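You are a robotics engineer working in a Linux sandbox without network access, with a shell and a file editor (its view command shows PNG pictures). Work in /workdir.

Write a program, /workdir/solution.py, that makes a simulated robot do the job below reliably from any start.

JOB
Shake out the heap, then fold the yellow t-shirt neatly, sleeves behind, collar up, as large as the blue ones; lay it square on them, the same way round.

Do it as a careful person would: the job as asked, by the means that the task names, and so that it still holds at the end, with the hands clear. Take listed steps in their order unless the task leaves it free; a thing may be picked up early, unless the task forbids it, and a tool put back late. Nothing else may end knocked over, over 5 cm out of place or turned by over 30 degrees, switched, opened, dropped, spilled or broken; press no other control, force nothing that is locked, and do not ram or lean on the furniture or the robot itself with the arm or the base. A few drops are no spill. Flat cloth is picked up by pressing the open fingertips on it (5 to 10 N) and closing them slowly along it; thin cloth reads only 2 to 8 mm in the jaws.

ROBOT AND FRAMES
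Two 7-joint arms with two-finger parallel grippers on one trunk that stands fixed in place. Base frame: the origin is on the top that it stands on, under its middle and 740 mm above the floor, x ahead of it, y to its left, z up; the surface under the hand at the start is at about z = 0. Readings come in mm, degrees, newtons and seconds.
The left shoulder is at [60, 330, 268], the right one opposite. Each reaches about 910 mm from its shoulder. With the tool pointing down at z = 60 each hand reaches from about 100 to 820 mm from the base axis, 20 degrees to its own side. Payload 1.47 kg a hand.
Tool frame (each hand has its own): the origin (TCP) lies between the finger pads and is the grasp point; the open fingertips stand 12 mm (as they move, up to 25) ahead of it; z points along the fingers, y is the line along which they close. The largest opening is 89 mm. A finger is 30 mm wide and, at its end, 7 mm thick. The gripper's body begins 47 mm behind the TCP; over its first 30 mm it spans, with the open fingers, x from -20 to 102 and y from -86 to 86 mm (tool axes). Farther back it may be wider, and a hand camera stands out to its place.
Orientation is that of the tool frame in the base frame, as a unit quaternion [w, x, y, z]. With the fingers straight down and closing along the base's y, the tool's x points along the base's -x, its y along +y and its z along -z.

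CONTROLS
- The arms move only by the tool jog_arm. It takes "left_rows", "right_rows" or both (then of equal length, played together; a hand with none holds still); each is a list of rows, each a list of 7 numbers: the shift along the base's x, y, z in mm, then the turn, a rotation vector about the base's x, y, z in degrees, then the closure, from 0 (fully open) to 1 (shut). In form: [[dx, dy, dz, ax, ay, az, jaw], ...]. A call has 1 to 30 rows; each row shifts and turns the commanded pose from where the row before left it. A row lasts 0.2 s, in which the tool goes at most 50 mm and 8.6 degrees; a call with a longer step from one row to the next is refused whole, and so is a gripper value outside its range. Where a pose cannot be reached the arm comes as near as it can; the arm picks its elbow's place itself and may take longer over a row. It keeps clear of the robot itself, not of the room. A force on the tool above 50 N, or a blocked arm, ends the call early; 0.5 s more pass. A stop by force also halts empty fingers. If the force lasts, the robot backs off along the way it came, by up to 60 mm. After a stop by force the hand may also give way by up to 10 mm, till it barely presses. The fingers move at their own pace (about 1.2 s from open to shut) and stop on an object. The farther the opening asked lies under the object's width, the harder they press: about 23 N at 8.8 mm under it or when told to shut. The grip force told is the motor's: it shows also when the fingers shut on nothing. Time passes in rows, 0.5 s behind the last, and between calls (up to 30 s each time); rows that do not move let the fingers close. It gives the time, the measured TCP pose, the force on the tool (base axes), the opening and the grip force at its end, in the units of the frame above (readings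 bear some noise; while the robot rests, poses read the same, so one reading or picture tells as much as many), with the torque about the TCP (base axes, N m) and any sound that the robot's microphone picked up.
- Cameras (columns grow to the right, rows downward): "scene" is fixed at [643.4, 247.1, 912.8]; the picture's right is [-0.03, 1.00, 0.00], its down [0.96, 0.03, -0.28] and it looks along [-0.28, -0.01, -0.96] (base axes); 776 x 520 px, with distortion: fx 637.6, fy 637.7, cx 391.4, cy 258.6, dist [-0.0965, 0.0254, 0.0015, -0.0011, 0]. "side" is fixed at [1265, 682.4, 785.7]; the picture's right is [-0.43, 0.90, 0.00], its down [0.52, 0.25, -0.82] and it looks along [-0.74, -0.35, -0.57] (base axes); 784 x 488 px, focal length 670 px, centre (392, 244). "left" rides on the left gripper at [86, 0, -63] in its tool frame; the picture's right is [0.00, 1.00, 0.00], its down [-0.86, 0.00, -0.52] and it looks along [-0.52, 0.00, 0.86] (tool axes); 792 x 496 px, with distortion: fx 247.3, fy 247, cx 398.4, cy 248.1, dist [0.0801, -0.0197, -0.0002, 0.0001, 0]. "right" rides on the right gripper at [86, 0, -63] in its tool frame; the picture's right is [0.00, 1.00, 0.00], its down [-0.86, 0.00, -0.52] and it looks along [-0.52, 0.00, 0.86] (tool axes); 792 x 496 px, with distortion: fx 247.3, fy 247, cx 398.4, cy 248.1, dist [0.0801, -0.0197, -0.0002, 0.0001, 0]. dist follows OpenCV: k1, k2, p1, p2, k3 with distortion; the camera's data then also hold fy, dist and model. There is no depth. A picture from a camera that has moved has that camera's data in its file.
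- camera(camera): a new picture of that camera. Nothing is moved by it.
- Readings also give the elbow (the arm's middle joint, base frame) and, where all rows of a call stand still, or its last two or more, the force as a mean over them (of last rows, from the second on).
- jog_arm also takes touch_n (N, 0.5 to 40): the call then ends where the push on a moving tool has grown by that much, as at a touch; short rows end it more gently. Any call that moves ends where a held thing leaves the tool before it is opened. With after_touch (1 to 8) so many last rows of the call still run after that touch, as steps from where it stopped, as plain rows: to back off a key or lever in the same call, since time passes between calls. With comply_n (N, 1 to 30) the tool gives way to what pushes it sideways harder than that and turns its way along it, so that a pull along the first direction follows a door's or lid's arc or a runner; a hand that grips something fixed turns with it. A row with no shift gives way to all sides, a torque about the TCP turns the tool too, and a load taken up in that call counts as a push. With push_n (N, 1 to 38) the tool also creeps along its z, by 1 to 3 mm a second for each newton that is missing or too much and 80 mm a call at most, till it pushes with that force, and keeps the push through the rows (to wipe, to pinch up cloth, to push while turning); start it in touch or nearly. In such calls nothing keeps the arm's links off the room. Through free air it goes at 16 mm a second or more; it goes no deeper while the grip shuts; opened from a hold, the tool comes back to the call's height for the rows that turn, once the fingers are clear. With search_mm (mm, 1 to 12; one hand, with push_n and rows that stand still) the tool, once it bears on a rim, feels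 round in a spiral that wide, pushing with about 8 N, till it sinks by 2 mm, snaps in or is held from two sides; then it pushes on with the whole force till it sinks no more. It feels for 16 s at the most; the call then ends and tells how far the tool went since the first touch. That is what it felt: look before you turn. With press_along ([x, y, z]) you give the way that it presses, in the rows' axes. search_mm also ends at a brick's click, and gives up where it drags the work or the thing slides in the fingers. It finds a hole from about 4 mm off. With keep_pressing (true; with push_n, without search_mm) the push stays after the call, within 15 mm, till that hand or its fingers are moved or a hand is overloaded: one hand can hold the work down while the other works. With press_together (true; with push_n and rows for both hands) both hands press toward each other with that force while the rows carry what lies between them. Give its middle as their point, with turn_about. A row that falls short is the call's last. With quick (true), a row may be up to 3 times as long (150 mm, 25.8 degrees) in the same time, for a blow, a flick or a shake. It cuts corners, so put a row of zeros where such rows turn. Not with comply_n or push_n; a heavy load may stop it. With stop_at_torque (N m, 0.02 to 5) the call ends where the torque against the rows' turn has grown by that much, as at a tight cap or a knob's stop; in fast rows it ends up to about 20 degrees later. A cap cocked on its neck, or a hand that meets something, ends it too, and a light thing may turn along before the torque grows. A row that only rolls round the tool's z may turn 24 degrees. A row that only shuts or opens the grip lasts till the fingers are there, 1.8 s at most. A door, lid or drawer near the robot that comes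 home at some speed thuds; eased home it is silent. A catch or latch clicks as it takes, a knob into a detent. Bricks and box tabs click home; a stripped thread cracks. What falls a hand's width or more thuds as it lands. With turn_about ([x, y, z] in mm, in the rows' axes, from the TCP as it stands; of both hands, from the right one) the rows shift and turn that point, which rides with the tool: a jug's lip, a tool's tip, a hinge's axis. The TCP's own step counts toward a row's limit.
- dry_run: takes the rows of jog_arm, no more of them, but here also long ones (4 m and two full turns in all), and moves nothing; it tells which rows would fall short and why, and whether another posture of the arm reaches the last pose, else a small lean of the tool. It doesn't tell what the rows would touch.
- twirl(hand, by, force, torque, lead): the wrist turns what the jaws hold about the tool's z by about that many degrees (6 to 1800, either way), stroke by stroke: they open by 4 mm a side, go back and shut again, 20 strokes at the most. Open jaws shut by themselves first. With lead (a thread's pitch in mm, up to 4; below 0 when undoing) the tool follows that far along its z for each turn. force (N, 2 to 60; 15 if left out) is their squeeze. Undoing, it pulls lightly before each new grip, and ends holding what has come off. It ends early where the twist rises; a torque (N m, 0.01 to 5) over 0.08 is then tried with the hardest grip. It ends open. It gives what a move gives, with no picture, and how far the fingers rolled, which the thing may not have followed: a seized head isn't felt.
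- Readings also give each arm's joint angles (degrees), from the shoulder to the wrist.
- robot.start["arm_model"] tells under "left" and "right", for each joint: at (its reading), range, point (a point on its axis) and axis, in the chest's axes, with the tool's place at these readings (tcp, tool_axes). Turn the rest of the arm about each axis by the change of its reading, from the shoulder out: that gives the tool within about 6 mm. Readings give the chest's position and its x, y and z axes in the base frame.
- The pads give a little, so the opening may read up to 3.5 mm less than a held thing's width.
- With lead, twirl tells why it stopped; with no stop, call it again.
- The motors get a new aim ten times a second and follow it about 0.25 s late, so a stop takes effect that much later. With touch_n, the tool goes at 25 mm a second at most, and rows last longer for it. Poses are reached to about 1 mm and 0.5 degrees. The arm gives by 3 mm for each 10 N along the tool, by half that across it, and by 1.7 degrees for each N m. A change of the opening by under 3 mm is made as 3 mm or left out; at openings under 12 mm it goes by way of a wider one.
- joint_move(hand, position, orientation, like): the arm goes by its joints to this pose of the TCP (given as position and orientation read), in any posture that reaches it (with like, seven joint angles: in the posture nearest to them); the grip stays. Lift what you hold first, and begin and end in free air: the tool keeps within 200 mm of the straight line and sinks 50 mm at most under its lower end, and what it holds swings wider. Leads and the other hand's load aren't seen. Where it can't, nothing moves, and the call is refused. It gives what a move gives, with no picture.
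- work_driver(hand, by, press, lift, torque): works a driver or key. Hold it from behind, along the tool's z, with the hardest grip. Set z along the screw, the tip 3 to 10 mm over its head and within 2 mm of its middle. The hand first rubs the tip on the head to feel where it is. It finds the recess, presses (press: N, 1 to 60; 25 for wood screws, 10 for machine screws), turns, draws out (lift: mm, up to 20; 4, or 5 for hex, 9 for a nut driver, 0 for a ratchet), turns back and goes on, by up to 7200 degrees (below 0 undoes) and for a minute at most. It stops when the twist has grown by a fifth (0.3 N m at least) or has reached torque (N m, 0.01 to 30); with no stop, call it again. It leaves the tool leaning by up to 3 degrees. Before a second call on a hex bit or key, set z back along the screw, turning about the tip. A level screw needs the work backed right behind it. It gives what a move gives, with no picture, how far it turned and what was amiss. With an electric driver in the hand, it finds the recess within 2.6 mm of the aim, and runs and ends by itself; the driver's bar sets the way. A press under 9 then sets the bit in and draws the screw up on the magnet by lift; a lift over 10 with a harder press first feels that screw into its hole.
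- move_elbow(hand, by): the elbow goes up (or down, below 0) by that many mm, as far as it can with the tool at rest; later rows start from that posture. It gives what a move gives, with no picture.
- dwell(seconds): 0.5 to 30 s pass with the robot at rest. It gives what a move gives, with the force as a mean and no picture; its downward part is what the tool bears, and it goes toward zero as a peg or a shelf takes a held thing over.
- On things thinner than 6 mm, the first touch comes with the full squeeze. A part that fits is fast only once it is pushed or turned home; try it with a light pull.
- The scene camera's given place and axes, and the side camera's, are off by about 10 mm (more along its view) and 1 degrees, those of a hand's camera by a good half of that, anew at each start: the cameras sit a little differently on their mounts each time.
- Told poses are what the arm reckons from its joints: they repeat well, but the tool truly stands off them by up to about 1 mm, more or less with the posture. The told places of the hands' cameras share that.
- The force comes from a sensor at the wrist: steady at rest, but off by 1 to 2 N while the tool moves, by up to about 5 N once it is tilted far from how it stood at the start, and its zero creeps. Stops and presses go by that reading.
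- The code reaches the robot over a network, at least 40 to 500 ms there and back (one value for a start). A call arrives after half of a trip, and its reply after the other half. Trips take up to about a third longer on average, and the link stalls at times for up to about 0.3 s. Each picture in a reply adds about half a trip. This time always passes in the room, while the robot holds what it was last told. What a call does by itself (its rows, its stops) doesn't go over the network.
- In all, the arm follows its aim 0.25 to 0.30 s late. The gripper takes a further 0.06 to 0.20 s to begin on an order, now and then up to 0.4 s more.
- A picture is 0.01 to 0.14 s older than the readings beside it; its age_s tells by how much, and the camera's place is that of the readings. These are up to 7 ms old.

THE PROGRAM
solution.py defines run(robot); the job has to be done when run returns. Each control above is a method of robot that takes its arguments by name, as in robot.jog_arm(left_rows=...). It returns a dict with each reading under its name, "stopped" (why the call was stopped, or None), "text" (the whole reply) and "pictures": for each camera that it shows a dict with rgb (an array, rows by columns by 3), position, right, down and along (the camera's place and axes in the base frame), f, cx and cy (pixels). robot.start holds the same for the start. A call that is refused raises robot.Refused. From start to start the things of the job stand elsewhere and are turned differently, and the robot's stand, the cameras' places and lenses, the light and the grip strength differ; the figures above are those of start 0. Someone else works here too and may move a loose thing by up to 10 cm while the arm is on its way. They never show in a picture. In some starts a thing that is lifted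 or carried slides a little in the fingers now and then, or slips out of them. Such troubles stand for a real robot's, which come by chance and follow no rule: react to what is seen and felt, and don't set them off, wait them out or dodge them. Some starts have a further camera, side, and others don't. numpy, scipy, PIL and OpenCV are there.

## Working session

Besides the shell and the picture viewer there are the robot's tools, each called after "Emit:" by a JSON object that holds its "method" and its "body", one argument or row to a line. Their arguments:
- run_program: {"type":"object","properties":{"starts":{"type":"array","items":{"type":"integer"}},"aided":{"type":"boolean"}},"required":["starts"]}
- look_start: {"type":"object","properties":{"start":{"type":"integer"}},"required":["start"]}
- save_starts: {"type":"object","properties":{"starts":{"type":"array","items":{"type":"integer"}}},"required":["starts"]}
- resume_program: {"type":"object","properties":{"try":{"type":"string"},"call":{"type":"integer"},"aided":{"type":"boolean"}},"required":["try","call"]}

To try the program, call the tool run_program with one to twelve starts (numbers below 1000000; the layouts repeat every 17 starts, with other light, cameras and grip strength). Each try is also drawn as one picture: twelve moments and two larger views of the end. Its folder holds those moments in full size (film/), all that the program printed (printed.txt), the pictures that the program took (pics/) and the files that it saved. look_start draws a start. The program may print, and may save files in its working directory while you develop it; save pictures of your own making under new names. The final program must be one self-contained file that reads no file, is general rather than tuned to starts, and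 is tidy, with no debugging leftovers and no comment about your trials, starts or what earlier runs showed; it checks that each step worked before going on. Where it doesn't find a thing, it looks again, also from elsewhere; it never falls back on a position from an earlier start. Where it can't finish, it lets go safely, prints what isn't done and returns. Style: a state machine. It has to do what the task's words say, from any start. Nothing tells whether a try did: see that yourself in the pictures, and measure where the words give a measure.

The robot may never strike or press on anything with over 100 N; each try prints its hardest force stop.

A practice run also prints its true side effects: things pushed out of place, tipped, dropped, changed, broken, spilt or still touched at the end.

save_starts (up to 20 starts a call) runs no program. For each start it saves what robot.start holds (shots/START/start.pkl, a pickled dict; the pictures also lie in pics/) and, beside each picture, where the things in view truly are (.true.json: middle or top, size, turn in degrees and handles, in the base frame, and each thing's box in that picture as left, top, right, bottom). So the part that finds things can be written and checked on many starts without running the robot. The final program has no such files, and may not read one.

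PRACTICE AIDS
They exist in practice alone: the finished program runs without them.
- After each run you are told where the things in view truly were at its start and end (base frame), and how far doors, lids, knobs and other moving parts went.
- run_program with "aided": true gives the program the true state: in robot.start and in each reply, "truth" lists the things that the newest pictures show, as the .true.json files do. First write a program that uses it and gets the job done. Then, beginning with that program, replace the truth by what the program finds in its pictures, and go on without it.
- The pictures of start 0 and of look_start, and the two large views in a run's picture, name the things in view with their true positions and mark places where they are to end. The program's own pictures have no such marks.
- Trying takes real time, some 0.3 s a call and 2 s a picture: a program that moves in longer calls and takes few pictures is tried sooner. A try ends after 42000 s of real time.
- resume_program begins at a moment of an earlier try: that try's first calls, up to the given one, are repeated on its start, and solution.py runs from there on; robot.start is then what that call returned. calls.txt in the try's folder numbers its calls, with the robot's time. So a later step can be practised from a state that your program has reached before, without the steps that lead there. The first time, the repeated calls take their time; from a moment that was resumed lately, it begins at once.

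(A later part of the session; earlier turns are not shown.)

View /tmp/m.jpg

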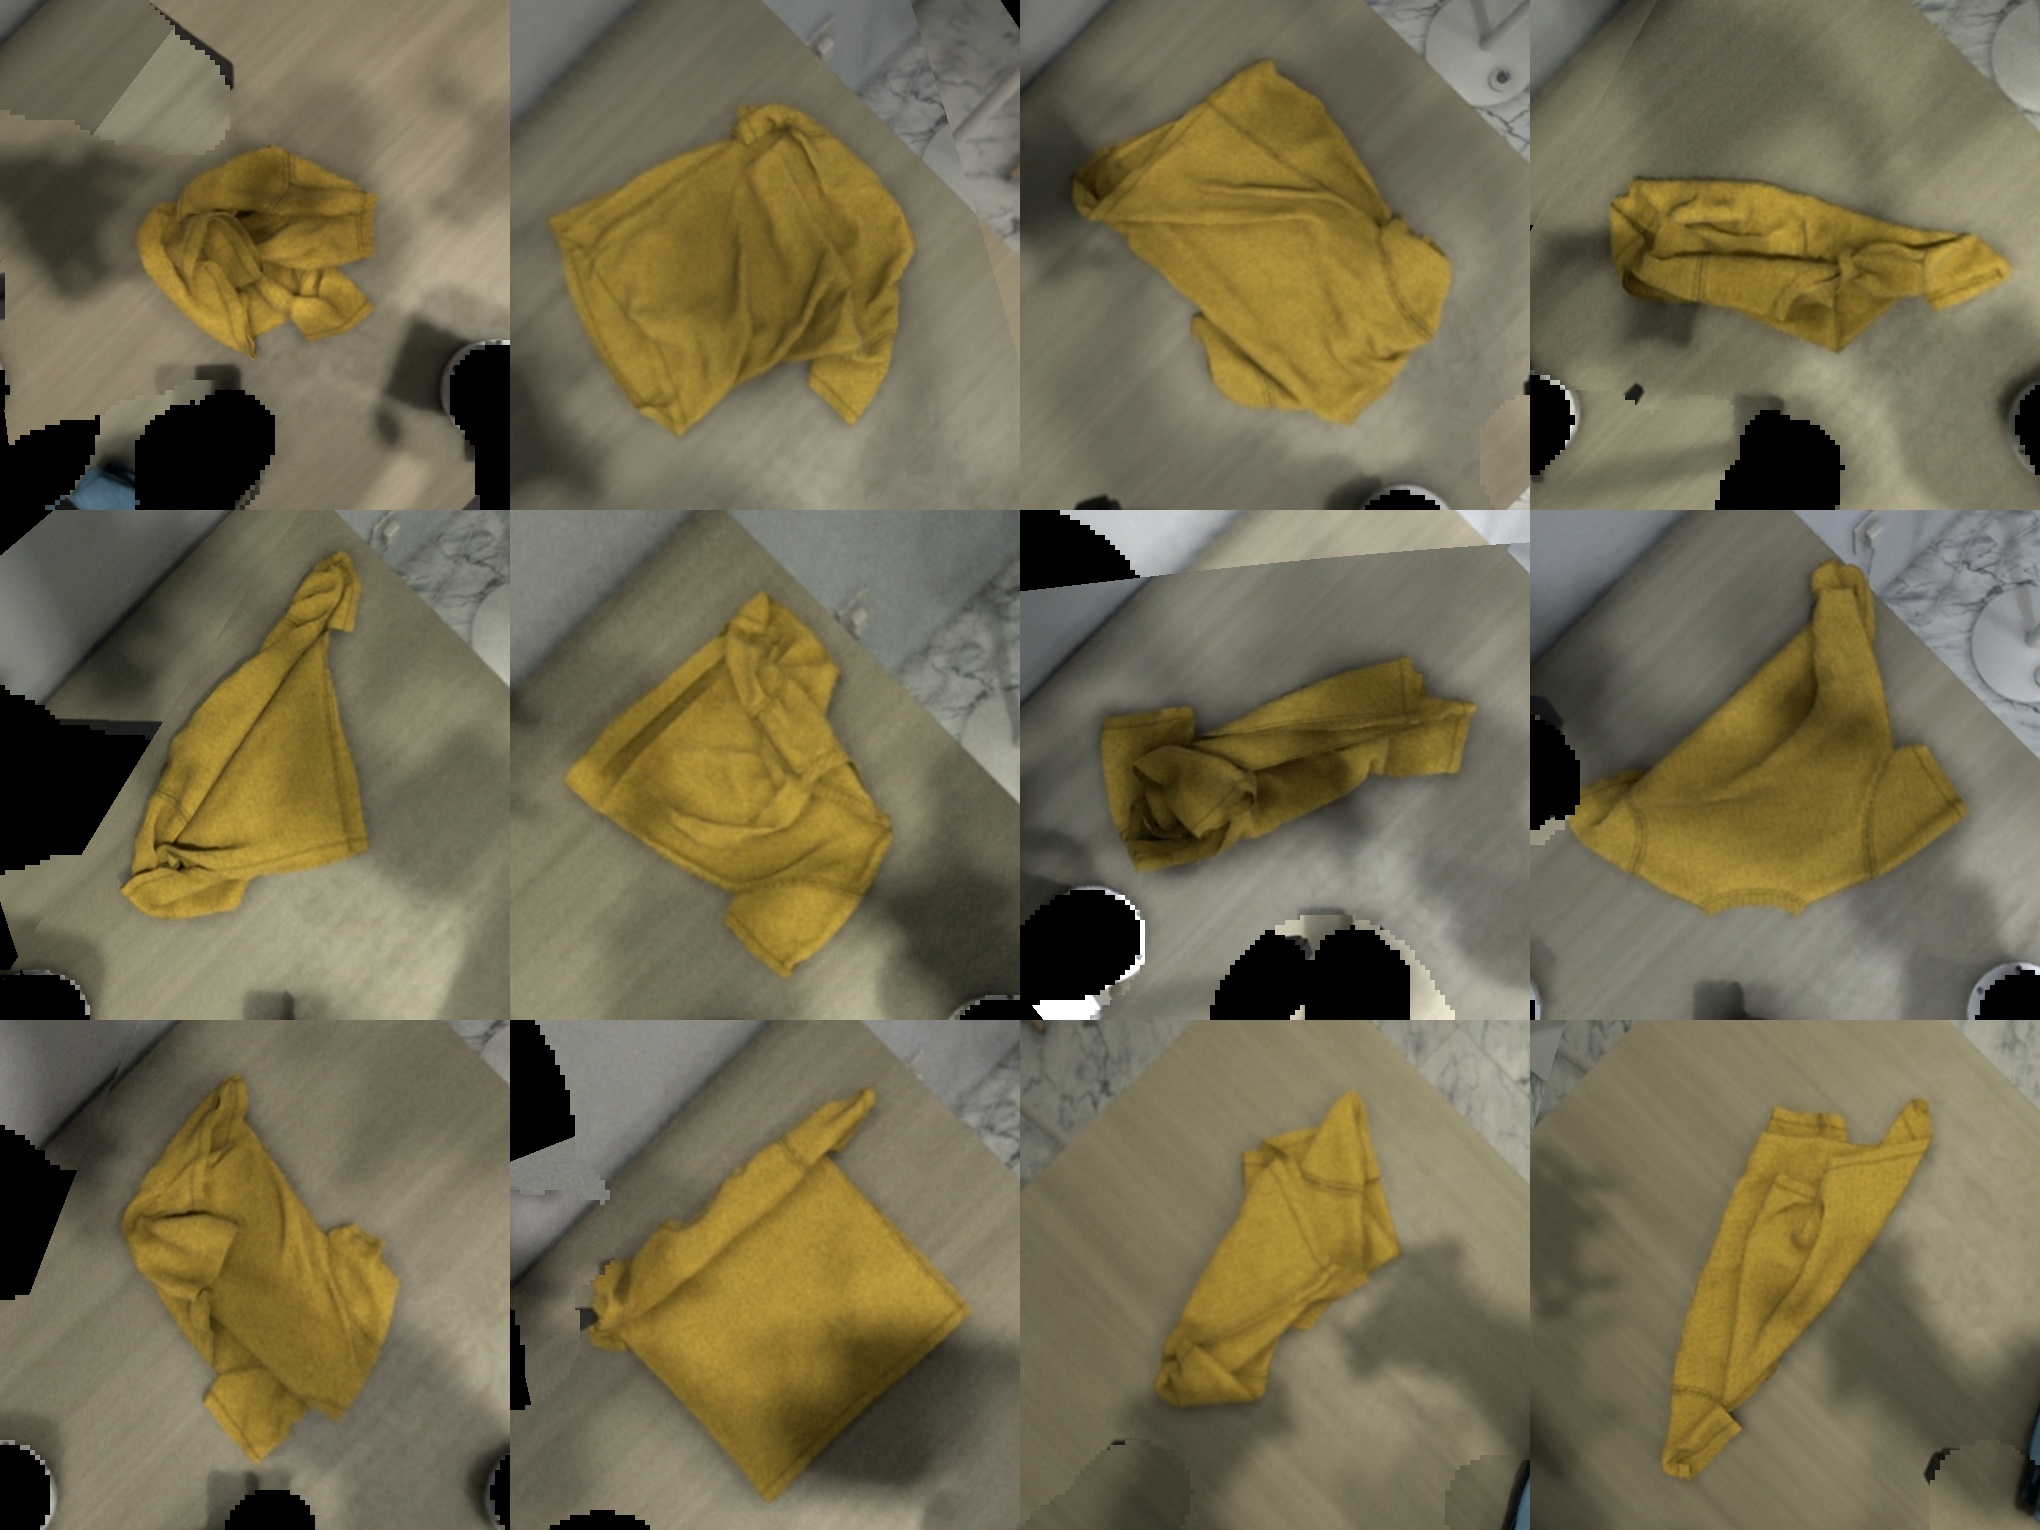

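View /tmp/m2.jpg

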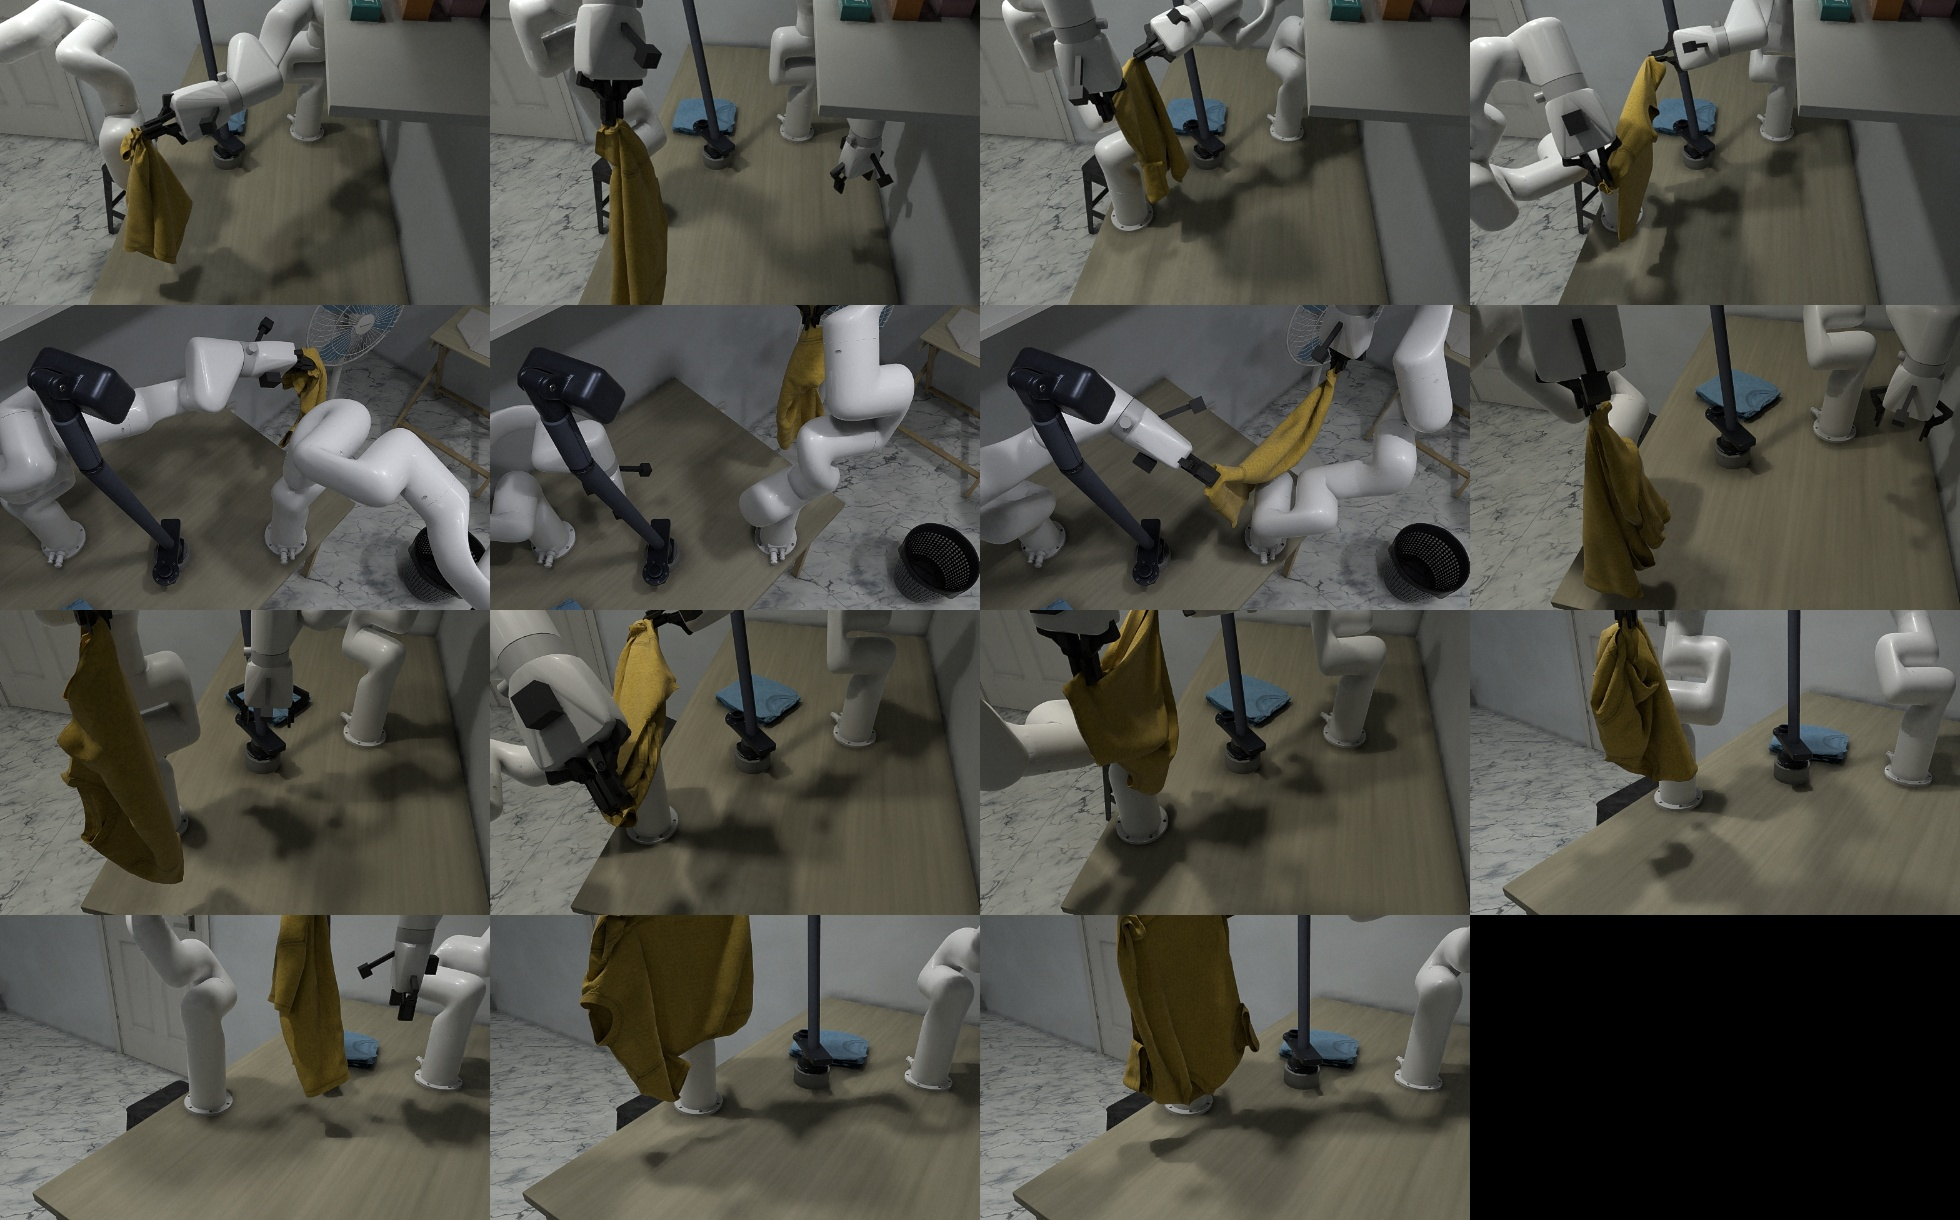

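```bash
cd /workdir; cat > dev/cloth.py <<'E'
"""local two-layer t-shirt simulator (small-step PBD), mm and s"""
import sys; sys.path.insert(0,'/workdir/dev')
import numpy as np, cv2
from scipy.spatial import Delaunay
from jit import jit
EX=(1,0,0,0); EY=(0,1,0,0); EZ=(0,0,1,0); EW=(0,0,0,1); XY=(1,1,0,0); XYZ=(1,1,1,0)
nrm=lambda v:np.linalg.norm(v,axis=-1)
HEM,PIT,CUFF,TIP,SHO,HPS=[np.array(p,float) for p in((170,0),(170,268),(206,260),(262,340),(149,427),(54,473))]
def neckline(front,n=40):
    a=np.linspace(0,np.pi/2,n); return np.c_[54*np.cos(a),473-(58 if front else 13)*np.sin(a)]
def resample(P,h):
    P=np.array(P,float); s=np.r_[0,np.cumsum(nrm(np.diff(P,axis=0)))]; t=np.linspace(0,s[-1],max(int(round(s[-1]/h)),1)+1)
    return np.c_[np.interp(t,s,P[:,0]),np.interp(t,s,P[:,1])][:-1]
def outline(front,h):
    parts=[([(0,0),HEM],0),([HEM,PIT],1),([PIT,CUFF],1),([CUFF,TIP],0),([TIP,SHO],1),([SHO,HPS],1),(neckline(front),0)]
    P=[];S=[];last=0
    for p,seam in parts:
        r=resample(p,h); P+=list(r); S+=[seam or last]+[seam]*(len(r)-1); last=seam
    P=np.array(P); S=np.array(S,bool); c=neckline(front)[-1:]*[0,1]
    return np.r_[P,c,P[:0:-1]*[-1,1]],np.r_[S,False,S[:0:-1]]
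def make_mesh(h,seed=0):
    rng=np.random.default_rng(seed); uv=[]; side=[]; T=[]; ids={}
    for front in(1,0):
        B,S=outline(front,h); poly=B.astype('f4')
        dist=lambda P:np.array([cv2.pointPolygonTest(poly,(float(a),float(b)),True) for a,b in P])
        g=np.array([(x+(j%2)*h/2,y) for j,y in enumerate(np.arange(-300,800,h*.866)) for x in np.arange(-550,550,h)])
        a=rng.uniform(0,1); g=(g-[0,240])@np.array([[np.cos(a),np.sin(a)],[-np.sin(a),np.cos(a)]])+[0,240]; g=g[dist(g)>.55*h]; g+=rng.normal(size=g.shape)*.1*h
        P=np.r_[B,g]
        for it in range(4):
            t=Delaunay(P).simplices; t=t[dist(P[t].mean(1))>.08*h]
            if it<3:
                s=np.zeros_like(P); c=np.zeros(len(P))
                for k in range(3): np.add.at(s,t[:,k],P[t].mean(1)); np.add.at(c,t[:,k],1)
                P[len(B):]=(s/np.maximum(c,1)[:,None])[len(B):]
        d1,d2=P[t[:,1]]-P[t[:,0]],P[t[:,2]]-P[t[:,0]]; flip=((d1[:,0]*d2[:,1]-d1[:,1]*d2[:,0])>0)!=bool(front); t[flip]=t[flip][:,::-1]
        m=[]
        for i,p in enumerate(P):
            seam=i<len(B) and S[i]; key=tuple(np.round(p,2)) if seam else (front,i,0)
            if key not in ids: ids[key]=len(uv); uv.append(p); side.append(0 if seam else 2*front-1)
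            m.append(ids[key])
        T.append(np.c_[np.array(m)[t],np.full(len(t),front)])
    return np.array(uv),np.array(side),np.concatenate(T)

@jit
def bend(x:'V',acc:'V',bi:'I',bk:'V',nb:'i',n:'i'):
    for i in range(n):
        acc[i]=0.
    for j in range(nb):
        e=j*4
        a=bi[e]
        b=bi[e+1]
        c=bi[e+2]
        d=bi[e+3]
        k=bk[j]
        f=x[a]*X(k)+x[b]*Y(k)+x[c]*Z(k)+x[d]*W(k)
        acc[a]-=f*X(k)
        acc[b]-=f*Y(k)
        acc[c]-=f*Z(k)
        acc[d]-=f*W(k)
@jit
def normals(x:'V',tri:'I',nt:'i',vn:'V',n:'i'):
    for i in range(n):
        vn[i]=0.
    for j in range(nt):
        e=j*4
        a=tri[e]
        b=tri[e+1]
        c=tri[e+2]
        f=cross(x[b]-x[a],x[c]-x[a])
        vn[a]+=f
        vn[b]+=f
        vn[c]+=f
    for i in range(n):
        f=vn[i]
        vn[i]=f*rsqrt(dot(f,f)+1e-6)
@jit
def broad(x:'V',n:'i',tri:'I',nt:'i',head:'I',nxt:'I',cell:'I',cand:'I',start:'I',old:'I',oldstart:'I',tmp:'I',cnt:'I',r:'f',lo:'f',inv:'f'):
    for i in range(n):
        p=floor(min(max((x[i]-lo)*inv,0.),62.))
        h=int(X(p)+Y(p)*64.+Z(p)*4096.)
        cell[i]=h
        nxt[i]=head[h]
        head[h]=i
        cnt[i]=0
    for t in range(nt):
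        e=t*4
        a=tri[e]
        b=tri[e+1]
        c=tri[e+2]
        xa=x[a]
        e1=x[b]-xa
        e2=x[c]-xa
        p=floor(min(max((min(min(xa,x[b]),x[c])-r-lo)*inv,0.),62.))
        q=floor(min(max((max(max(xa,x[b]),x[c])+r-lo)*inv,0.),62.))
        nn=cross(e1,e2)
        a2=dot(nn,nn)+1e-4
        g1=cross(e2,nn)/a2
        g2=cross(nn,e1)/a2
        nn=nn*rsqrt(a2)
        m1=-r*sqrt(dot(g1,g1))*.8
        m2=-r*sqrt(dot(g2,g2))*.8
        m0=1.+r*sqrt(dot(g1+g2,g1+g2))*.8
        x0=int(X(p))
        x1=int(X(q))+1
        for kz in range(int(Z(p)),int(Z(q))+1):
            for ky in range(int(Y(p)),int(Y(q))+1):
                h=(kz<<12)+(ky<<6)
                for kx in range(h+x0,h+x1):
                    i=head[kx]
                    while i>=0:
                        d=x[i]-xa
                        u=dot(d,g1)
                        v=dot(d,g2)
                        if max(max(abs(dot(d,nn))-r,(m1-u)),max(m2-v,u+v-m0))<0.:
                            if i!=a and i!=b and i!=c and cnt[i]<64:
                                tmp[(i<<6)+cnt[i]]=t
                                cnt[i]+=1
                        i=nxt[i]
    m=0
    for i in range(n):
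        head[cell[i]]=-1
        start[i]=m
        h=oldstart[i]
        b=oldstart[i+1]
        for kx in range(cnt[i]):
            t=tmp[(i<<6)+kx]
            c=0
            while h<b and old[h*2]<t:
                h+=1
            if h<b and old[h*2]==t:
                c=old[h*2+1]
            cand[m*2]=t
            cand[m*2+1]=c
            m+=1
    start[n]=m
    return m
@jit
def narrow(x:'V',w:'F',n:'i',tri:'I',nt:'i',tg:'V',cand:'I',start:'I',ci:'I',cd:'V',r:'f',uv:'V'):
    for t in range(nt):
        e=t*4
        xa=x[tri[e]]
        e1=x[tri[e+1]]-xa
        e2=x[tri[e+2]]-xa
        nn=cross(e1,e2)
        a2=1./(dot(nn,nn)+1e-4)
        tg[e]=xa
        tg[e+1]=cross(e2,nn)*a2
        tg[e+2]=cross(nn,e1)*a2
        tg[e+3]=nn*sqrt(a2)
    m=0
    for i in range(n):
        p=x[i]
        for k in range(start[i],start[i+1]):
            e=cand[k*2]*4
            d=p-tg[e]
            u=dot(d,tg[e+1])
            v=dot(d,tg[e+2])
            s=1.-u-v
            lo=min(min(u,v),s)
            if lo<-.2:
                cand[k*2+1]=0
                continue
            nn=tg[e+3]
            h=dot(d,nn)
            g=cand[k*2+1]
            if g==0 or abs(h)>r or lo<0.:
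                g=1
                if h<0.:
                    g=-1
                if lo<-.06:
                    cand[k*2+1]=0
                else:
                    cand[k*2+1]=g
            if abs(h)<r and m<29990:
                a=tri[e]
                b=tri[e+1]
                c=tri[e+2]
                nn=nn*float(g)
                if lo<0.:
                    u=max(u,0.)
                    v=max(v,0.)
                    s=max(s,0.)
                    lo=1./(u+v+s)
                    u*=lo
                    v*=lo
                    s*=lo
                    d=p-x[a]*s-x[b]*u-x[c]*v
                    h=dot(d,d)
                    if h>r*r:
                        continue
                    nn=d*rsqrt(h+1e-4)
                h=w[i]+w[a]*s*s+w[b]*u*u+w[c]*v*v
                if h>.15:
                    e=m*4
                    ci[e]=i
                    ci[e+1]=a
                    ci[e+2]=b
                    ci[e+3]=c
                    cd[m*2]=nn
                    cd[m*2+1]=s*EX+u*EY+v*EZ+EW/h
                    m+=1
    return m
@jit
def steps(x:'V',p:'V',v:'V',acc:'V',vn:'V',w:'F',n:'i',ei:'I',ed:'V',ne:'i',ci:'I',cd:'V',nc:'i',pin:'I',pv:'V',npin:'i',count:'i',dt:'f',th:'f',mu:'f',mug:'f',drag:'f',damp:'f',soft:'f',box:'V',nbox:'i',visc:'f'):
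    for it in range(count):
        for i in range(n):
            u=v[i]
            nn=vn[i]
            h=dot(u,nn)
            u=u*(1.-damp*dt)+(acc[i]*w[i]-9810.*EZ-nn*h*(abs(h)*drag+1.))*dt
            p[i]=x[i]
            x[i]+=u*dt
        for j in range(npin):
            i=pin[j]
            x[i]=p[i]+pv[j]*dt
        for j in range(ne):
            a=ei[j*2]
            b=ei[j*2+1]
            k=ed[j]
            d=x[b]-x[a]
            h=1.-X(k)*rsqrt(dot(d,d)+1e-6)
            d=d*max(h,h*soft)+(d-p[b]+p[a])*visc
            x[a]+=d*Y(k)
            x[b]-=d*Z(k)
        for j in range(nc):
            e=j*4
            i=ci[e]
            a=ci[e+1]
            b=ci[e+2]
            c=ci[e+3]
            nn=cd[j*2]
            k=cd[j*2+1]
            d=x[i]-x[a]*X(k)-x[b]*Y(k)-x[c]*Z(k)
            h=th-dot(d,nn)
            if h>0.:
                d=d-p[i]+p[a]*X(k)+p[b]*Y(k)+p[c]*Z(k)
                u=dot(d,nn)
                h=min(h,max(-u,0.)+.12)
                d=d-nn*u
                d=(nn*h-d*min(1.,mu*h*rsqrt(dot(d,d)+1e-12)))*W(k)
                x[i]+=d*w[i]
                x[a]-=d*(w[a]*X(k))
                x[b]-=d*(w[b]*Y(k))
                x[c]-=d*(w[c]*Z(k))
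        for i in range(n):
            u=x[i]
            h=th*.5-Z(u)
            if h>0.:
                d=(u-p[i])*XY
                u=u+EZ*h-d*min(1.,mug*h*rsqrt(dot(d,d)+1e-12))
            for j in range(nbox):
                e=j*5
                k=box[e+4]
                d=u-box[e]
                d=dot(d,box[e+1])*EX+dot(d,box[e+2])*EY+dot(d,box[e+3])*EZ
                d=(d-min(max(d,-k),k))*XYZ
                h=dot(d,d)
                if h<W(k)*W(k) and h>0. and w[i]>0.:
                    nn=(X(d)*box[e+1]+Y(d)*box[e+2]+Z(d)*box[e+3])*rsqrt(h)
                    h=min(W(k)-sqrt(h),1.)
                    d=u-p[i]
                    d=d-nn*dot(d,nn)
                    u=u+nn*h-d*min(1.,mug*h*rsqrt(dot(d,d)+1e-12))
            x[i]=u
            v[i]=(u-p[i])/dt
@jit
def moved(x:'V',x0:'V',v:'V',n:'i',out:'F'):
    m=0.
    s=0.
    c=0.
    for i in range(n):
        c+=x[i]-x0[i]
    c=c/float(n)
    for i in range(n):
        d=x[i]-x0[i]-c
        m=max(m,dot(d,d))
        s+=dot(v[i],v[i])
    out[0]=sqrt(m)
    out[1]=sqrt(s/float(n))

class Cloth:
    def __init__(s,h=20.,seed=0,ell=13.,mu=.5,mug=.45,th=2.4,dt=.0015,soft=.25,damp=.6,visc=.02):
        s.h,s.seed,s.ell,s.mu,s.mug,s.th,s.dt,s.soft,s.damp,s.visc=h,seed,ell,mu,mug,th,dt,soft,damp,visc
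        s.uv,s.side,T=make_mesh(h,seed); n=s.n=len(s.uv); s.tri=np.ascontiguousarray(T,'i4'); t=T[:,:3]; uv=s.uv
        d1,d2=uv[t[:,1]]-uv[t[:,0]],uv[t[:,2]]-uv[t[:,0]]; A=np.abs(d1[:,0]*d2[:,1]-d1[:,1]*d2[:,0])/2
        m=np.bincount(t.ravel(),np.repeat(A/3,3)); m0=m.mean(); s.w0=(m0/np.maximum(m,.6*m0)).astype('f4')
        E={}
        for j,(a,b,c) in enumerate(t):
            for p,q,o in((a,b,c),(b,c,a),(c,a,b)): E.setdefault((min(p,q),max(p,q)),[]).append((o,j))
        s.E=E; e=np.array(list(E))[np.random.default_rng(0).permutation(len(E))]; s.ei=np.ascontiguousarray(e,'i4'); s.rest=nrm(uv[e[:,0]]-uv[e[:,1]])
        def cot(a,b,c): u,v=uv[b]-uv[a],uv[c]-uv[a]; return u@v/abs(u[0]*v[1]-u[1]*v[0])
        bi=[];bk=[]
        for (a,b),o in E.items():
            if len(o)==2 and T[o[0][1],3]==T[o[1][1],3]:
                (c,j),(d,k)=o; c1,c2,c3,c4=cot(a,b,c),cot(a,b,d),cot(b,a,c),cot(b,a,d)
                bi.append((a,b,c,d)); bk.append(np.array([c3+c4,c1+c2,-c1-c3,-c2-c4])*np.sqrt(1/(A[j]+A[k])/m0))
        o=np.random.default_rng(0).permutation(len(bi)); s.bi=np.array(bi,'i4')[o]; s.bk1=np.array(bk)[o]; s.set_ell(ell)
        V=lambda k:np.zeros((k,4),'f4'); I=lambda k:np.zeros(k,'i4')
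        s.x,s.p,s.v,s.acc,s.vn,s.x0=[V(n) for _ in range(6)]; s.tg=V(4*len(t)); s.ci=I(120000); s.cd=V(60000); s.ed=V(len(e))
        s.head=I(64**3)-1; s.nxt,s.cell,s.cnt=I(n),I(n),I(n); s.tmp=I(64*n); s.cand=[I(128*n),I(128*n)]; s.start=[I(n+1),I(n+1)]
        s.box=V(5*12); s.nbox=0; s.pins={}; s.out=np.zeros(2,'f4'); s.flat(); s.speed=0.; s.uv4=V(n); s.uv4[:,:2]=uv
        near=lambda p:int(nrm(uv-p).argmin())
        s.marks={'H1':near(HEM),'H2':near(HEM*[-1,1]),'S1':near(TIP*[-1,1]),'S2':near(TIP),'A1':near(SHO*[-1,1]),'A2':near(SHO),'N':near([0,460])}
    def set_ell(s,ell): s.ell=ell; s.bk=(s.bk1*np.sqrt(9810*ell**3)).astype('f4')
    def flat(s,origin=(0,0),angle=0,face=1):
        a=np.radians(angle); s.set(np.c_[((s.uv-[0,236])*[face,1])@np.array([[np.cos(a),np.sin(a)],[-np.sin(a),np.cos(a)]])+origin,s.th*(1+.55*face*s.side)])
    def set(s,x):
        s.x[:,:3]=x; s.v[:]=0; s.start[0][:]=0; s.start[1][:]=0; s.x0[:]=1e4; s.x0[0]=0; s.pins={}; s.weights(); s.speed=0.
    def weights(s):
        s.w=s.w0.copy(); s.pin=np.concatenate([np.zeros(0,int)]+[p[0] for p in s.pins.values()]).astype('i4'); s.w[s.pin]=0
        a,b=s.w[s.ei[:,0]],s.w[s.ei[:,1]]; s.ed[:,0]=s.rest; s.ed[:,1]=a/np.maximum(a+b,1e-6); s.ed[:,2]=b/np.maximum(a+b,1e-6); s.pv=np.zeros((len(s.pin),4),'f4')
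    def boxes(s,boxes):
        """(centre, axes as rows, half sizes, radius)"""
        s.nbox=len(boxes)
        for k,(c,R,half,r) in enumerate(boxes): s.box[5*k,:3]=c; s.box[5*k+1:5*k+4,:3]=R; s.box[5*k+4]=[*half,r]
    def layers(s,p):
        """triangles over a point, top first: (z, triangle, weights)"""
        t=s.tri[:,:3]; P=s.x[t,:2]-np.asarray(p)[:2]; c=P[:,[1,2,0],0]*P[:,[2,0,1],1]-P[:,[1,2,0],1]*P[:,[2,0,1],0]; w=c/(c.sum(1)[:,None]+1e-9)
        j=np.flatnonzero((w>=0).all(1)); z=(s.x[t[j],2]*w[j]).sum(1); o=np.argsort(-z); return z[o],j[o],w[j][o]
    def grab(s,name,tip,R,opening=42.,depth=60.,squeeze=.35):
        """pin what lies between the fingers; tip is the middle between the fingertips, R the tool frame"""
        across=R[:,0]*[1,1,0]; across/=nrm(across); along=np.cross(across,[0,0,-1.]); got=set()
        for a in(-9,0,9):
            for b in np.array((-.27,0,.27))*opening:
                q=tip+a*across+b*along; z,j,w=s.layers(q)
                for zz,jj,ww in zip(z,j,w):
                    if zz>tip[2]-depth and zz<tip[2]+70: got.add(int(s.tri[jj,ww.argmax()]))
        for p in s.pins.values(): got-=set(p[0].tolist())
        if not got: return 0
        i=np.array(sorted(got)); x=s.x[i,:3].astype(float); b=(x-tip)@along; reach=max(np.abs(b).max(),8)
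        x1=x-(1-squeeze)*b[:,None]*along; x1[:,2]+=(1-squeeze)*(reach-np.abs(b))*.9
        s.pins[name]=[i,(x-tip)@R,(x1-tip)@R,0.]; s.weights(); return len(i)
    def drop(s,name):
        if s.pins.pop(name,None): s.weights()
    def advance(s,T,poses=None):
        """poses: name -> (tip, frame, squeeze 0..1) at the end of T"""
        k=4; rounds=max(int(round(T/s.dt/k)),1); dt=T/rounds/k; nt=len(s.tri); n=s.n
        if s.pins:
            goal=np.concatenate([poses[h][0]+(p[1]+poses[h][2]*(p[2]-p[1]))@poses[h][1].T for h,p in s.pins.items()]); s.pv[:,:3]=(goal-s.x[s.pin,:3])/T
        for it in range(rounds):
            moved(s.x,s.x0,s.v,n,s.out); s.speed=float(s.out[1])
            if s.out[0]>5:
                s.cand.reverse(); s.start.reverse(); s.x0[:]=s.x
                s.ncand=broad(s.x,n,s.tri,nt,s.head,s.nxt,s.cell,s.cand[0],s.start[0],s.cand[1],s.start[1],s.tmp,s.cnt,8.,s.x.min(0)-1,1/18.); s.nbroad=getattr(s,'nbroad',0)+1
            s.nc=narrow(s.x,s.w,n,s.tri,nt,s.tg,s.cand[0],s.start[0],s.ci,s.cd,s.th+min(1+s.speed*.012,3.5),s.uv4)
            if it%4==0: normals(s.x,s.tri,nt,s.vn,n)
            for half in range(2):
                bend(s.x,s.acc,s.bi,s.bk,len(s.bi),n)
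                steps(s.x,s.p,s.v,s.acc,s.vn,s.w,n,s.ei,s.ed,len(s.ei),s.ci,s.cd,s.nc,s.pin,s.pv,len(s.pin),k//2,dt,s.th,s.mu,s.mug,.003,s.damp,s.soft,s.box,s.nbox,s.visc)
    def settle(s,most=1.5):
        for _ in range(int(most/.06)):
            s.advance(.06,{h:p[4] for h,p in s.pins.items()} if s.pins else None)
            if s.speed<3: break
    def at(s,name): return s.x[s.marks[name],:3].astype(float)
E
cat > dev/draw.py <<'E'
"""pictures of the local cloth as they come out on a chart"""
from cloth import *
import scipy.sparse as sp
from scipy import ndimage as ndi
@jit
def raster(P:'V',A:'V',B:'V',tri:'I',nt:'i',zb:'F',oa:'V',ob:'V',cnt:'F',size:'i'):
    top=float(size-1)
    for t in range(nt):
        e=t*4
        a=tri[e]
        b=tri[e+1]
        c=tri[e+2]
        pa=P[a]
        e1=P[b]-pa
        e2=P[c]-pa
        det=X(e1)*Y(e2)-Y(e1)*X(e2)
        if abs(det)<1e-6:
            continue
        lo=floor(max(min(min(pa,P[b]),P[c]),-1.))+1.
        hi=floor(min(max(max(pa,P[b]),P[c]),top))+1.
        flag=EW*(float(tri[e+3])*2.)
        if det>0.:
            flag+=EW
        det=1./det
        for j in range(int(Y(lo)),int(Y(hi))):
            dy=float(j)-Y(pa)
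            for i in range(int(X(lo)),int(X(hi))):
                dx=float(i)-X(pa)
                u=(dx*Y(e2)-dy*X(e2))*det
                v=(dy*X(e1)-dx*Y(e1))*det
                s=1.-u-v
                if min(min(u,v),s)>=0.:
                    k=j*size+i
                    cnt[k]+=1.
                    z=Z(pa+e1*u+e2*v)
                    if z>zb[k]:
                        zb[k]=z
                        oa[k]=A[a]*s+A[b]*u+A[c]*v+flag
                        ob[k]=B[a]*s+B[b]*u+B[c]*v
def subdivide(c):
    """Loop subdivision as a sparse matrix, rims and seams as creases; panels get their own vertices"""
    if hasattr(c,'sub'): return c.sub
    n=c.n; T=c.tri; rows=[]; mid={}; nb=[[] for _ in range(n)]; cr=[[] for _ in range(n)]
    for (a,b),o in c.E.items():
        crease=len(o)==1 or T[o[0][1],3]!=T[o[1][1],3]; k=mid[a,b]=mid[b,a]=n+len(mid)//2; nb[a].append(b); nb[b].append(a)
        if crease: rows+=[(k,a,.5),(k,b,.5)]; cr[a].append(b); cr[b].append(a)
        else: rows+=[(k,a,.42),(k,b,.42),(k,o[0][0],.08),(k,o[1][0],.08)]
    for i in range(n):
        if len(cr[i])>2: rows.append((i,i,1))
        else: o=cr[i] or nb[i]; w=.17 if cr[i] else .25; rows+=[(i,i,1-w)]+[(i,j,w/len(o)) for j in o]
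    r=np.array(rows); S=sp.csr_matrix((r[:,2],(r[:,0].astype(int),r[:,1].astype(int))))
    t=np.array([q for a,b,d,f in T for q in((a,mid[a,b],mid[a,d],f),(b,mid[b,d],mid[a,b],f),(d,mid[a,d],mid[b,d],f),(mid[a,b],mid[b,d],mid[a,d],f))])
    key,inv=np.unique(t[:,:3]*2+t[:,3:],return_inverse=True); t[:,:3]=inv.reshape(-1,3); S=S[key//2].astype('f4')
    A=np.zeros((S.shape[0],4),'f4'); A[:,:2]=S@c.uv; c.sub=S,np.ascontiguousarray(t,'i4'),A; return c.sub
def textures():
    """maps over (x+280, y+10) for back and front: stitching, ribs, hem band, seam"""
    out=[]
    for front in(0,1):
        def dist(*lines):
            im=np.ones((1000,1120),'u1')
            for l in lines:
                for s in(1,-1): cv2.polylines(im,[((np.array(l)*[s,1]+[280,10])*2).round().astype('i4')],False,0,1)
            return cv2.distanceTransform(im,cv2.DIST_L2,5)[::2,::2]/2
        t=np.linspace(0,1,20)[:,None]; arm=dist((1-t)**2*SHO+2*t*(1-t)*np.array([122,345])+t*t*PIT)
        hem=dist([(0,0),HEM],[CUFF,TIP]); neck=dist(neckline(front)); seam=dist([HEM,PIT,CUFF],[TIP,SHO,HPS]); g=lambda d,w:np.exp(-(d/w)**2/2)
        yy,xx=np.mgrid[-10:490,-280:280]; ribs=np.sin(np.arctan2(xx,(505 if front else 600)-yy)*(68 if front else 125))*(neck<15)
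        out.append(np.stack([g(hem-13.5,1.3),g(arm,1.1)+.8*g(arm-5.5,1.),g(neck-15,1.3)+.7*g(neck-21,1.)+.45*(ribs+.3*(neck<15)),g(seam,1.3)+.6*g(seam-5.5,1.),hem<13.5,np.minimum(np.minimum(hem,neck),9)/9],-1).astype('f4'))
    return np.concatenate(out)
TEX=textures(); TEXA,TEXB=np.ascontiguousarray(TEX[...,:4]),np.ascontiguousarray(TEX[...,4:])
def geometry(c,x,origin,step,size,eye=None,plane=0.):
    """origin: place of pixel (0,0); columns along x, rows along y. Gives height, (u,v,.,2*front+outside), normal, layers"""
    S,t,A=subdivide(c); P=np.zeros((S.shape[0],4),'f4'); P[:,:3]=S@x[:,:3].astype('f4'); N=np.zeros_like(P); normals(P,t,len(t),N,len(P))
    if eye is not None: P[:,:2]=eye[:2]+(P[:,:2]-eye[:2])*((eye[2]-plane)/np.maximum(eye[2]-P[:,2:3],20))
    P[:,:2]=(P[:,:2]-origin[:2])/step+1e-3
    z=np.full((size,size),-1,'f4'); cnt=np.zeros_like(z); a,b=np.zeros((2,size,size,4),'f4'); raster(P,A,N,t,len(t),z,a,b,cnt,size)
    return z,a,b,cnt
def blobs(rng,size,k): return cv2.resize(rng.normal(size=(k,k)).astype('f4'),(size,size),interpolation=cv2.INTER_CUBIC)
def shade(z,a,b,step,rng):
    """linear brightness of the cloth (about 1 on flat cloth) and of the table"""
    U=rng.uniform; size=len(z); mask=z>0; z=np.maximum(z,0); flag=a[...,3]; front=flag>1.5; outer=flag-2*front>.5
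    m=np.stack([a[...,0]+280,a[...,1]+10+500*front],-1).astype('f4'); t=cv2.remap(TEXA,m,None,cv2.INTER_LINEAR); t2=cv2.remap(TEXB,m,None,cv2.INTER_LINEAR)
    k=U(.22,.55); alb=1-np.minimum(t@(k*U(.7,1.3,4)*[.9,1,1,.8]).astype('f4'),.7); alb*=1-(~outer)*(U(0,.15)+U(.15,.45)*t2[...,0])
    n=b[...,:3]*np.where(outer,1,-1).astype('f4')[...,None]; n[...,0]+=blobs(rng,size,40)*U(0,.05); n[...,1]+=blobs(rng,size,40)*U(0,.05); n/=np.sqrt((n*n).sum(-1,keepdims=True))+1e-6; n[~mask]=(0,0,1)
    ao=np.zeros_like(z); zz=z+mask*U(0,3)
    for sig,w in((2.2,.25),(5,.3),(12,.3),(28,.2)): ao+=w*U(.5,1.6)*np.clip((cv2.GaussianBlur(zz,(0,0),max(sig/step,.5))-zz)/sig,0,1.2)
    ao=np.exp(-ao*U(1.5,4.5)); lum=(.45+.55*n[...,2])*ao*U(.3,.8); tot=0.
    for _ in range(rng.integers(1,4)):
        an,el,w=U(0,6.3),U(.7,1.5),U(.1,.5); L=np.array([np.cos(an)*np.cos(el),np.sin(an)*np.cos(el),np.sin(el)],'f4'); sh=np.zeros_like(z)
        for d in(3,7,13,22):
            sh=np.maximum(sh,cv2.warpAffine(z,np.array([[1,0,-d*np.cos(an)/step],[0,1,-d*np.sin(an)/step]]),(size,size))-z-d*np.tan(el)-U(0,2))
        sh=cv2.GaussianBlur(np.clip(sh/3,0,1),(0,0),U(1.5,4)/step); lit=1-np.clip((blobs(rng,size,rng.integers(4,10))-U(.2,1.8))*U(1,5),0,1)
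        lum=lum+w*np.maximum(n@L,0)*(1-sh)*lit*(.5+.5*ao)
    lum=lum/np.median(lum[mask]) if mask.any() else lum
    return (lum*np.where(mask,alb,1)).astype('f4')
def picture(c,x,origin,step,size,rng,eye=None):
    z,a,b,cnt=geometry(c,x,origin,step,size,eye); lum=shade(z,a,b,step,rng)**(1/2.2)
    return np.clip(lum[...,None]*np.where((z>0)[...,None],[150,122,32],[118,111,92]),0,255).astype('u1')
def top(c,x=None,half=330,step=2.,marks=True,centre=None,seed=0):
    """as chart_picture shows it: x up, y left; BGR"""
    x=c.x if x is None else x; o=((x[:,:2].min(0)+x[:,:2].max(0))/2 if centre is None else np.array(centre)[:2])-half; size=int(2*half/step)
    im=np.ascontiguousarray(picture(c,x,o,step,size,np.random.default_rng(seed))[...,::-1].transpose(1,0,2)[::-1,::-1])
    for k,i in c.marks.items() if marks else():
        q=(x[i,:2]-o)/step; p=(int(size-1-q[1]),int(size-1-q[0])); cv2.circle(im,p,2,(255,0,0),-1); cv2.putText(im,k,(p[0]+3,p[1]-3),0,.35,(255,255,255),1)
    return im
def sideview(c,az=0,x=None,half=330,step=2.):
    x=(c.x if x is None else x)[:,:3]; a=np.radians(az); m=(x.min(0)+x.max(0))/2; d=x-m
    return top(c,np.c_[d[:,2],d[:,1]*np.cos(a)-d[:,0]*np.sin(a),-(d[:,0]*np.cos(a)+d[:,1]*np.sin(a))+300].astype('f4'),half,step)
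def sheet(ims,cols,out='/tmp/m.jpg'):
    ims=list(ims)
    while len(ims)%cols: ims.append(ims[0]*0)
    cv2.imwrite(out,np.vstack([np.hstack(ims[i:i+cols]) for i in range(0,len(ims),cols)]),[cv2.IMWRITE_JPEG_QUALITY,90])
E
cat > /tmp/s1.py <<'E'
import sys,time; sys.path.insert(0,'/workdir/dev')
from draw import *
c=Cloth(); print(c.n,len(c.tri),len(c.ei))
c.settle(); ims=[top(c)]
R=np.diag([-1.,1,-1]); p=np.array([150,-215,5.]); print(c.grab('a',p,R))
def go(q,T,sq=(1,1)):
    global p
    n=int(T/.048)
    for i in range(1,n+1):
        t=i/n; c.advance(.048,{'a':(p+(q-p)*t,R,sq[0]+t*(sq[1]-sq[0]))})
    p=q
t=time.time()
go(p,.5,(0,1)); ims.append(top(c)); go(np.array([0,0,620.]),2); go(p,1.); ims.append(sideview(c)); ims.append(sideview(c,90))
go(np.array([600,0,12.]),2.5); c.drop('a'); c.settle(); print(time.time()-t,c.speed,c.nbroad,c.ncand,c.nc); ims.append(top(c))
p=c.x[c.x[:,0].argmin(),:3]*[1,1,0]+[25,0,5]; print(c.grab('a',p,R)); go(p,.5,(0,1)); go(np.array([0,0,620.]),2);go(np.array([0,0,100.]),2); c.drop('a'); c.settle(); ims.append(top(c)); print(c.speed,c.x[:,2].max())
sheet(ims,3)
E
python /tmp/s1.py
```

```text
974 1886 2862
6
1.1690993309020996 2.1520442962646484 368 5555 1205
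16
8.23000431060791 101.87214/workdir/dev/draw.py:96: RuntimeWarning: invalid value encountered in power
  z,a,b,cnt=geometry(c,x,origin,step,size,eye); lum=shade(z,a,b,step,rng)**(1/2.2)
/workdir/dev/draw.py:97: RuntimeWarning: invalid value encountered in cast
  return np.clip(lum[...,None]*np.where((z>0)[...,None],[150,122,32],[118,111,92]),0,255).astype('u1')
```

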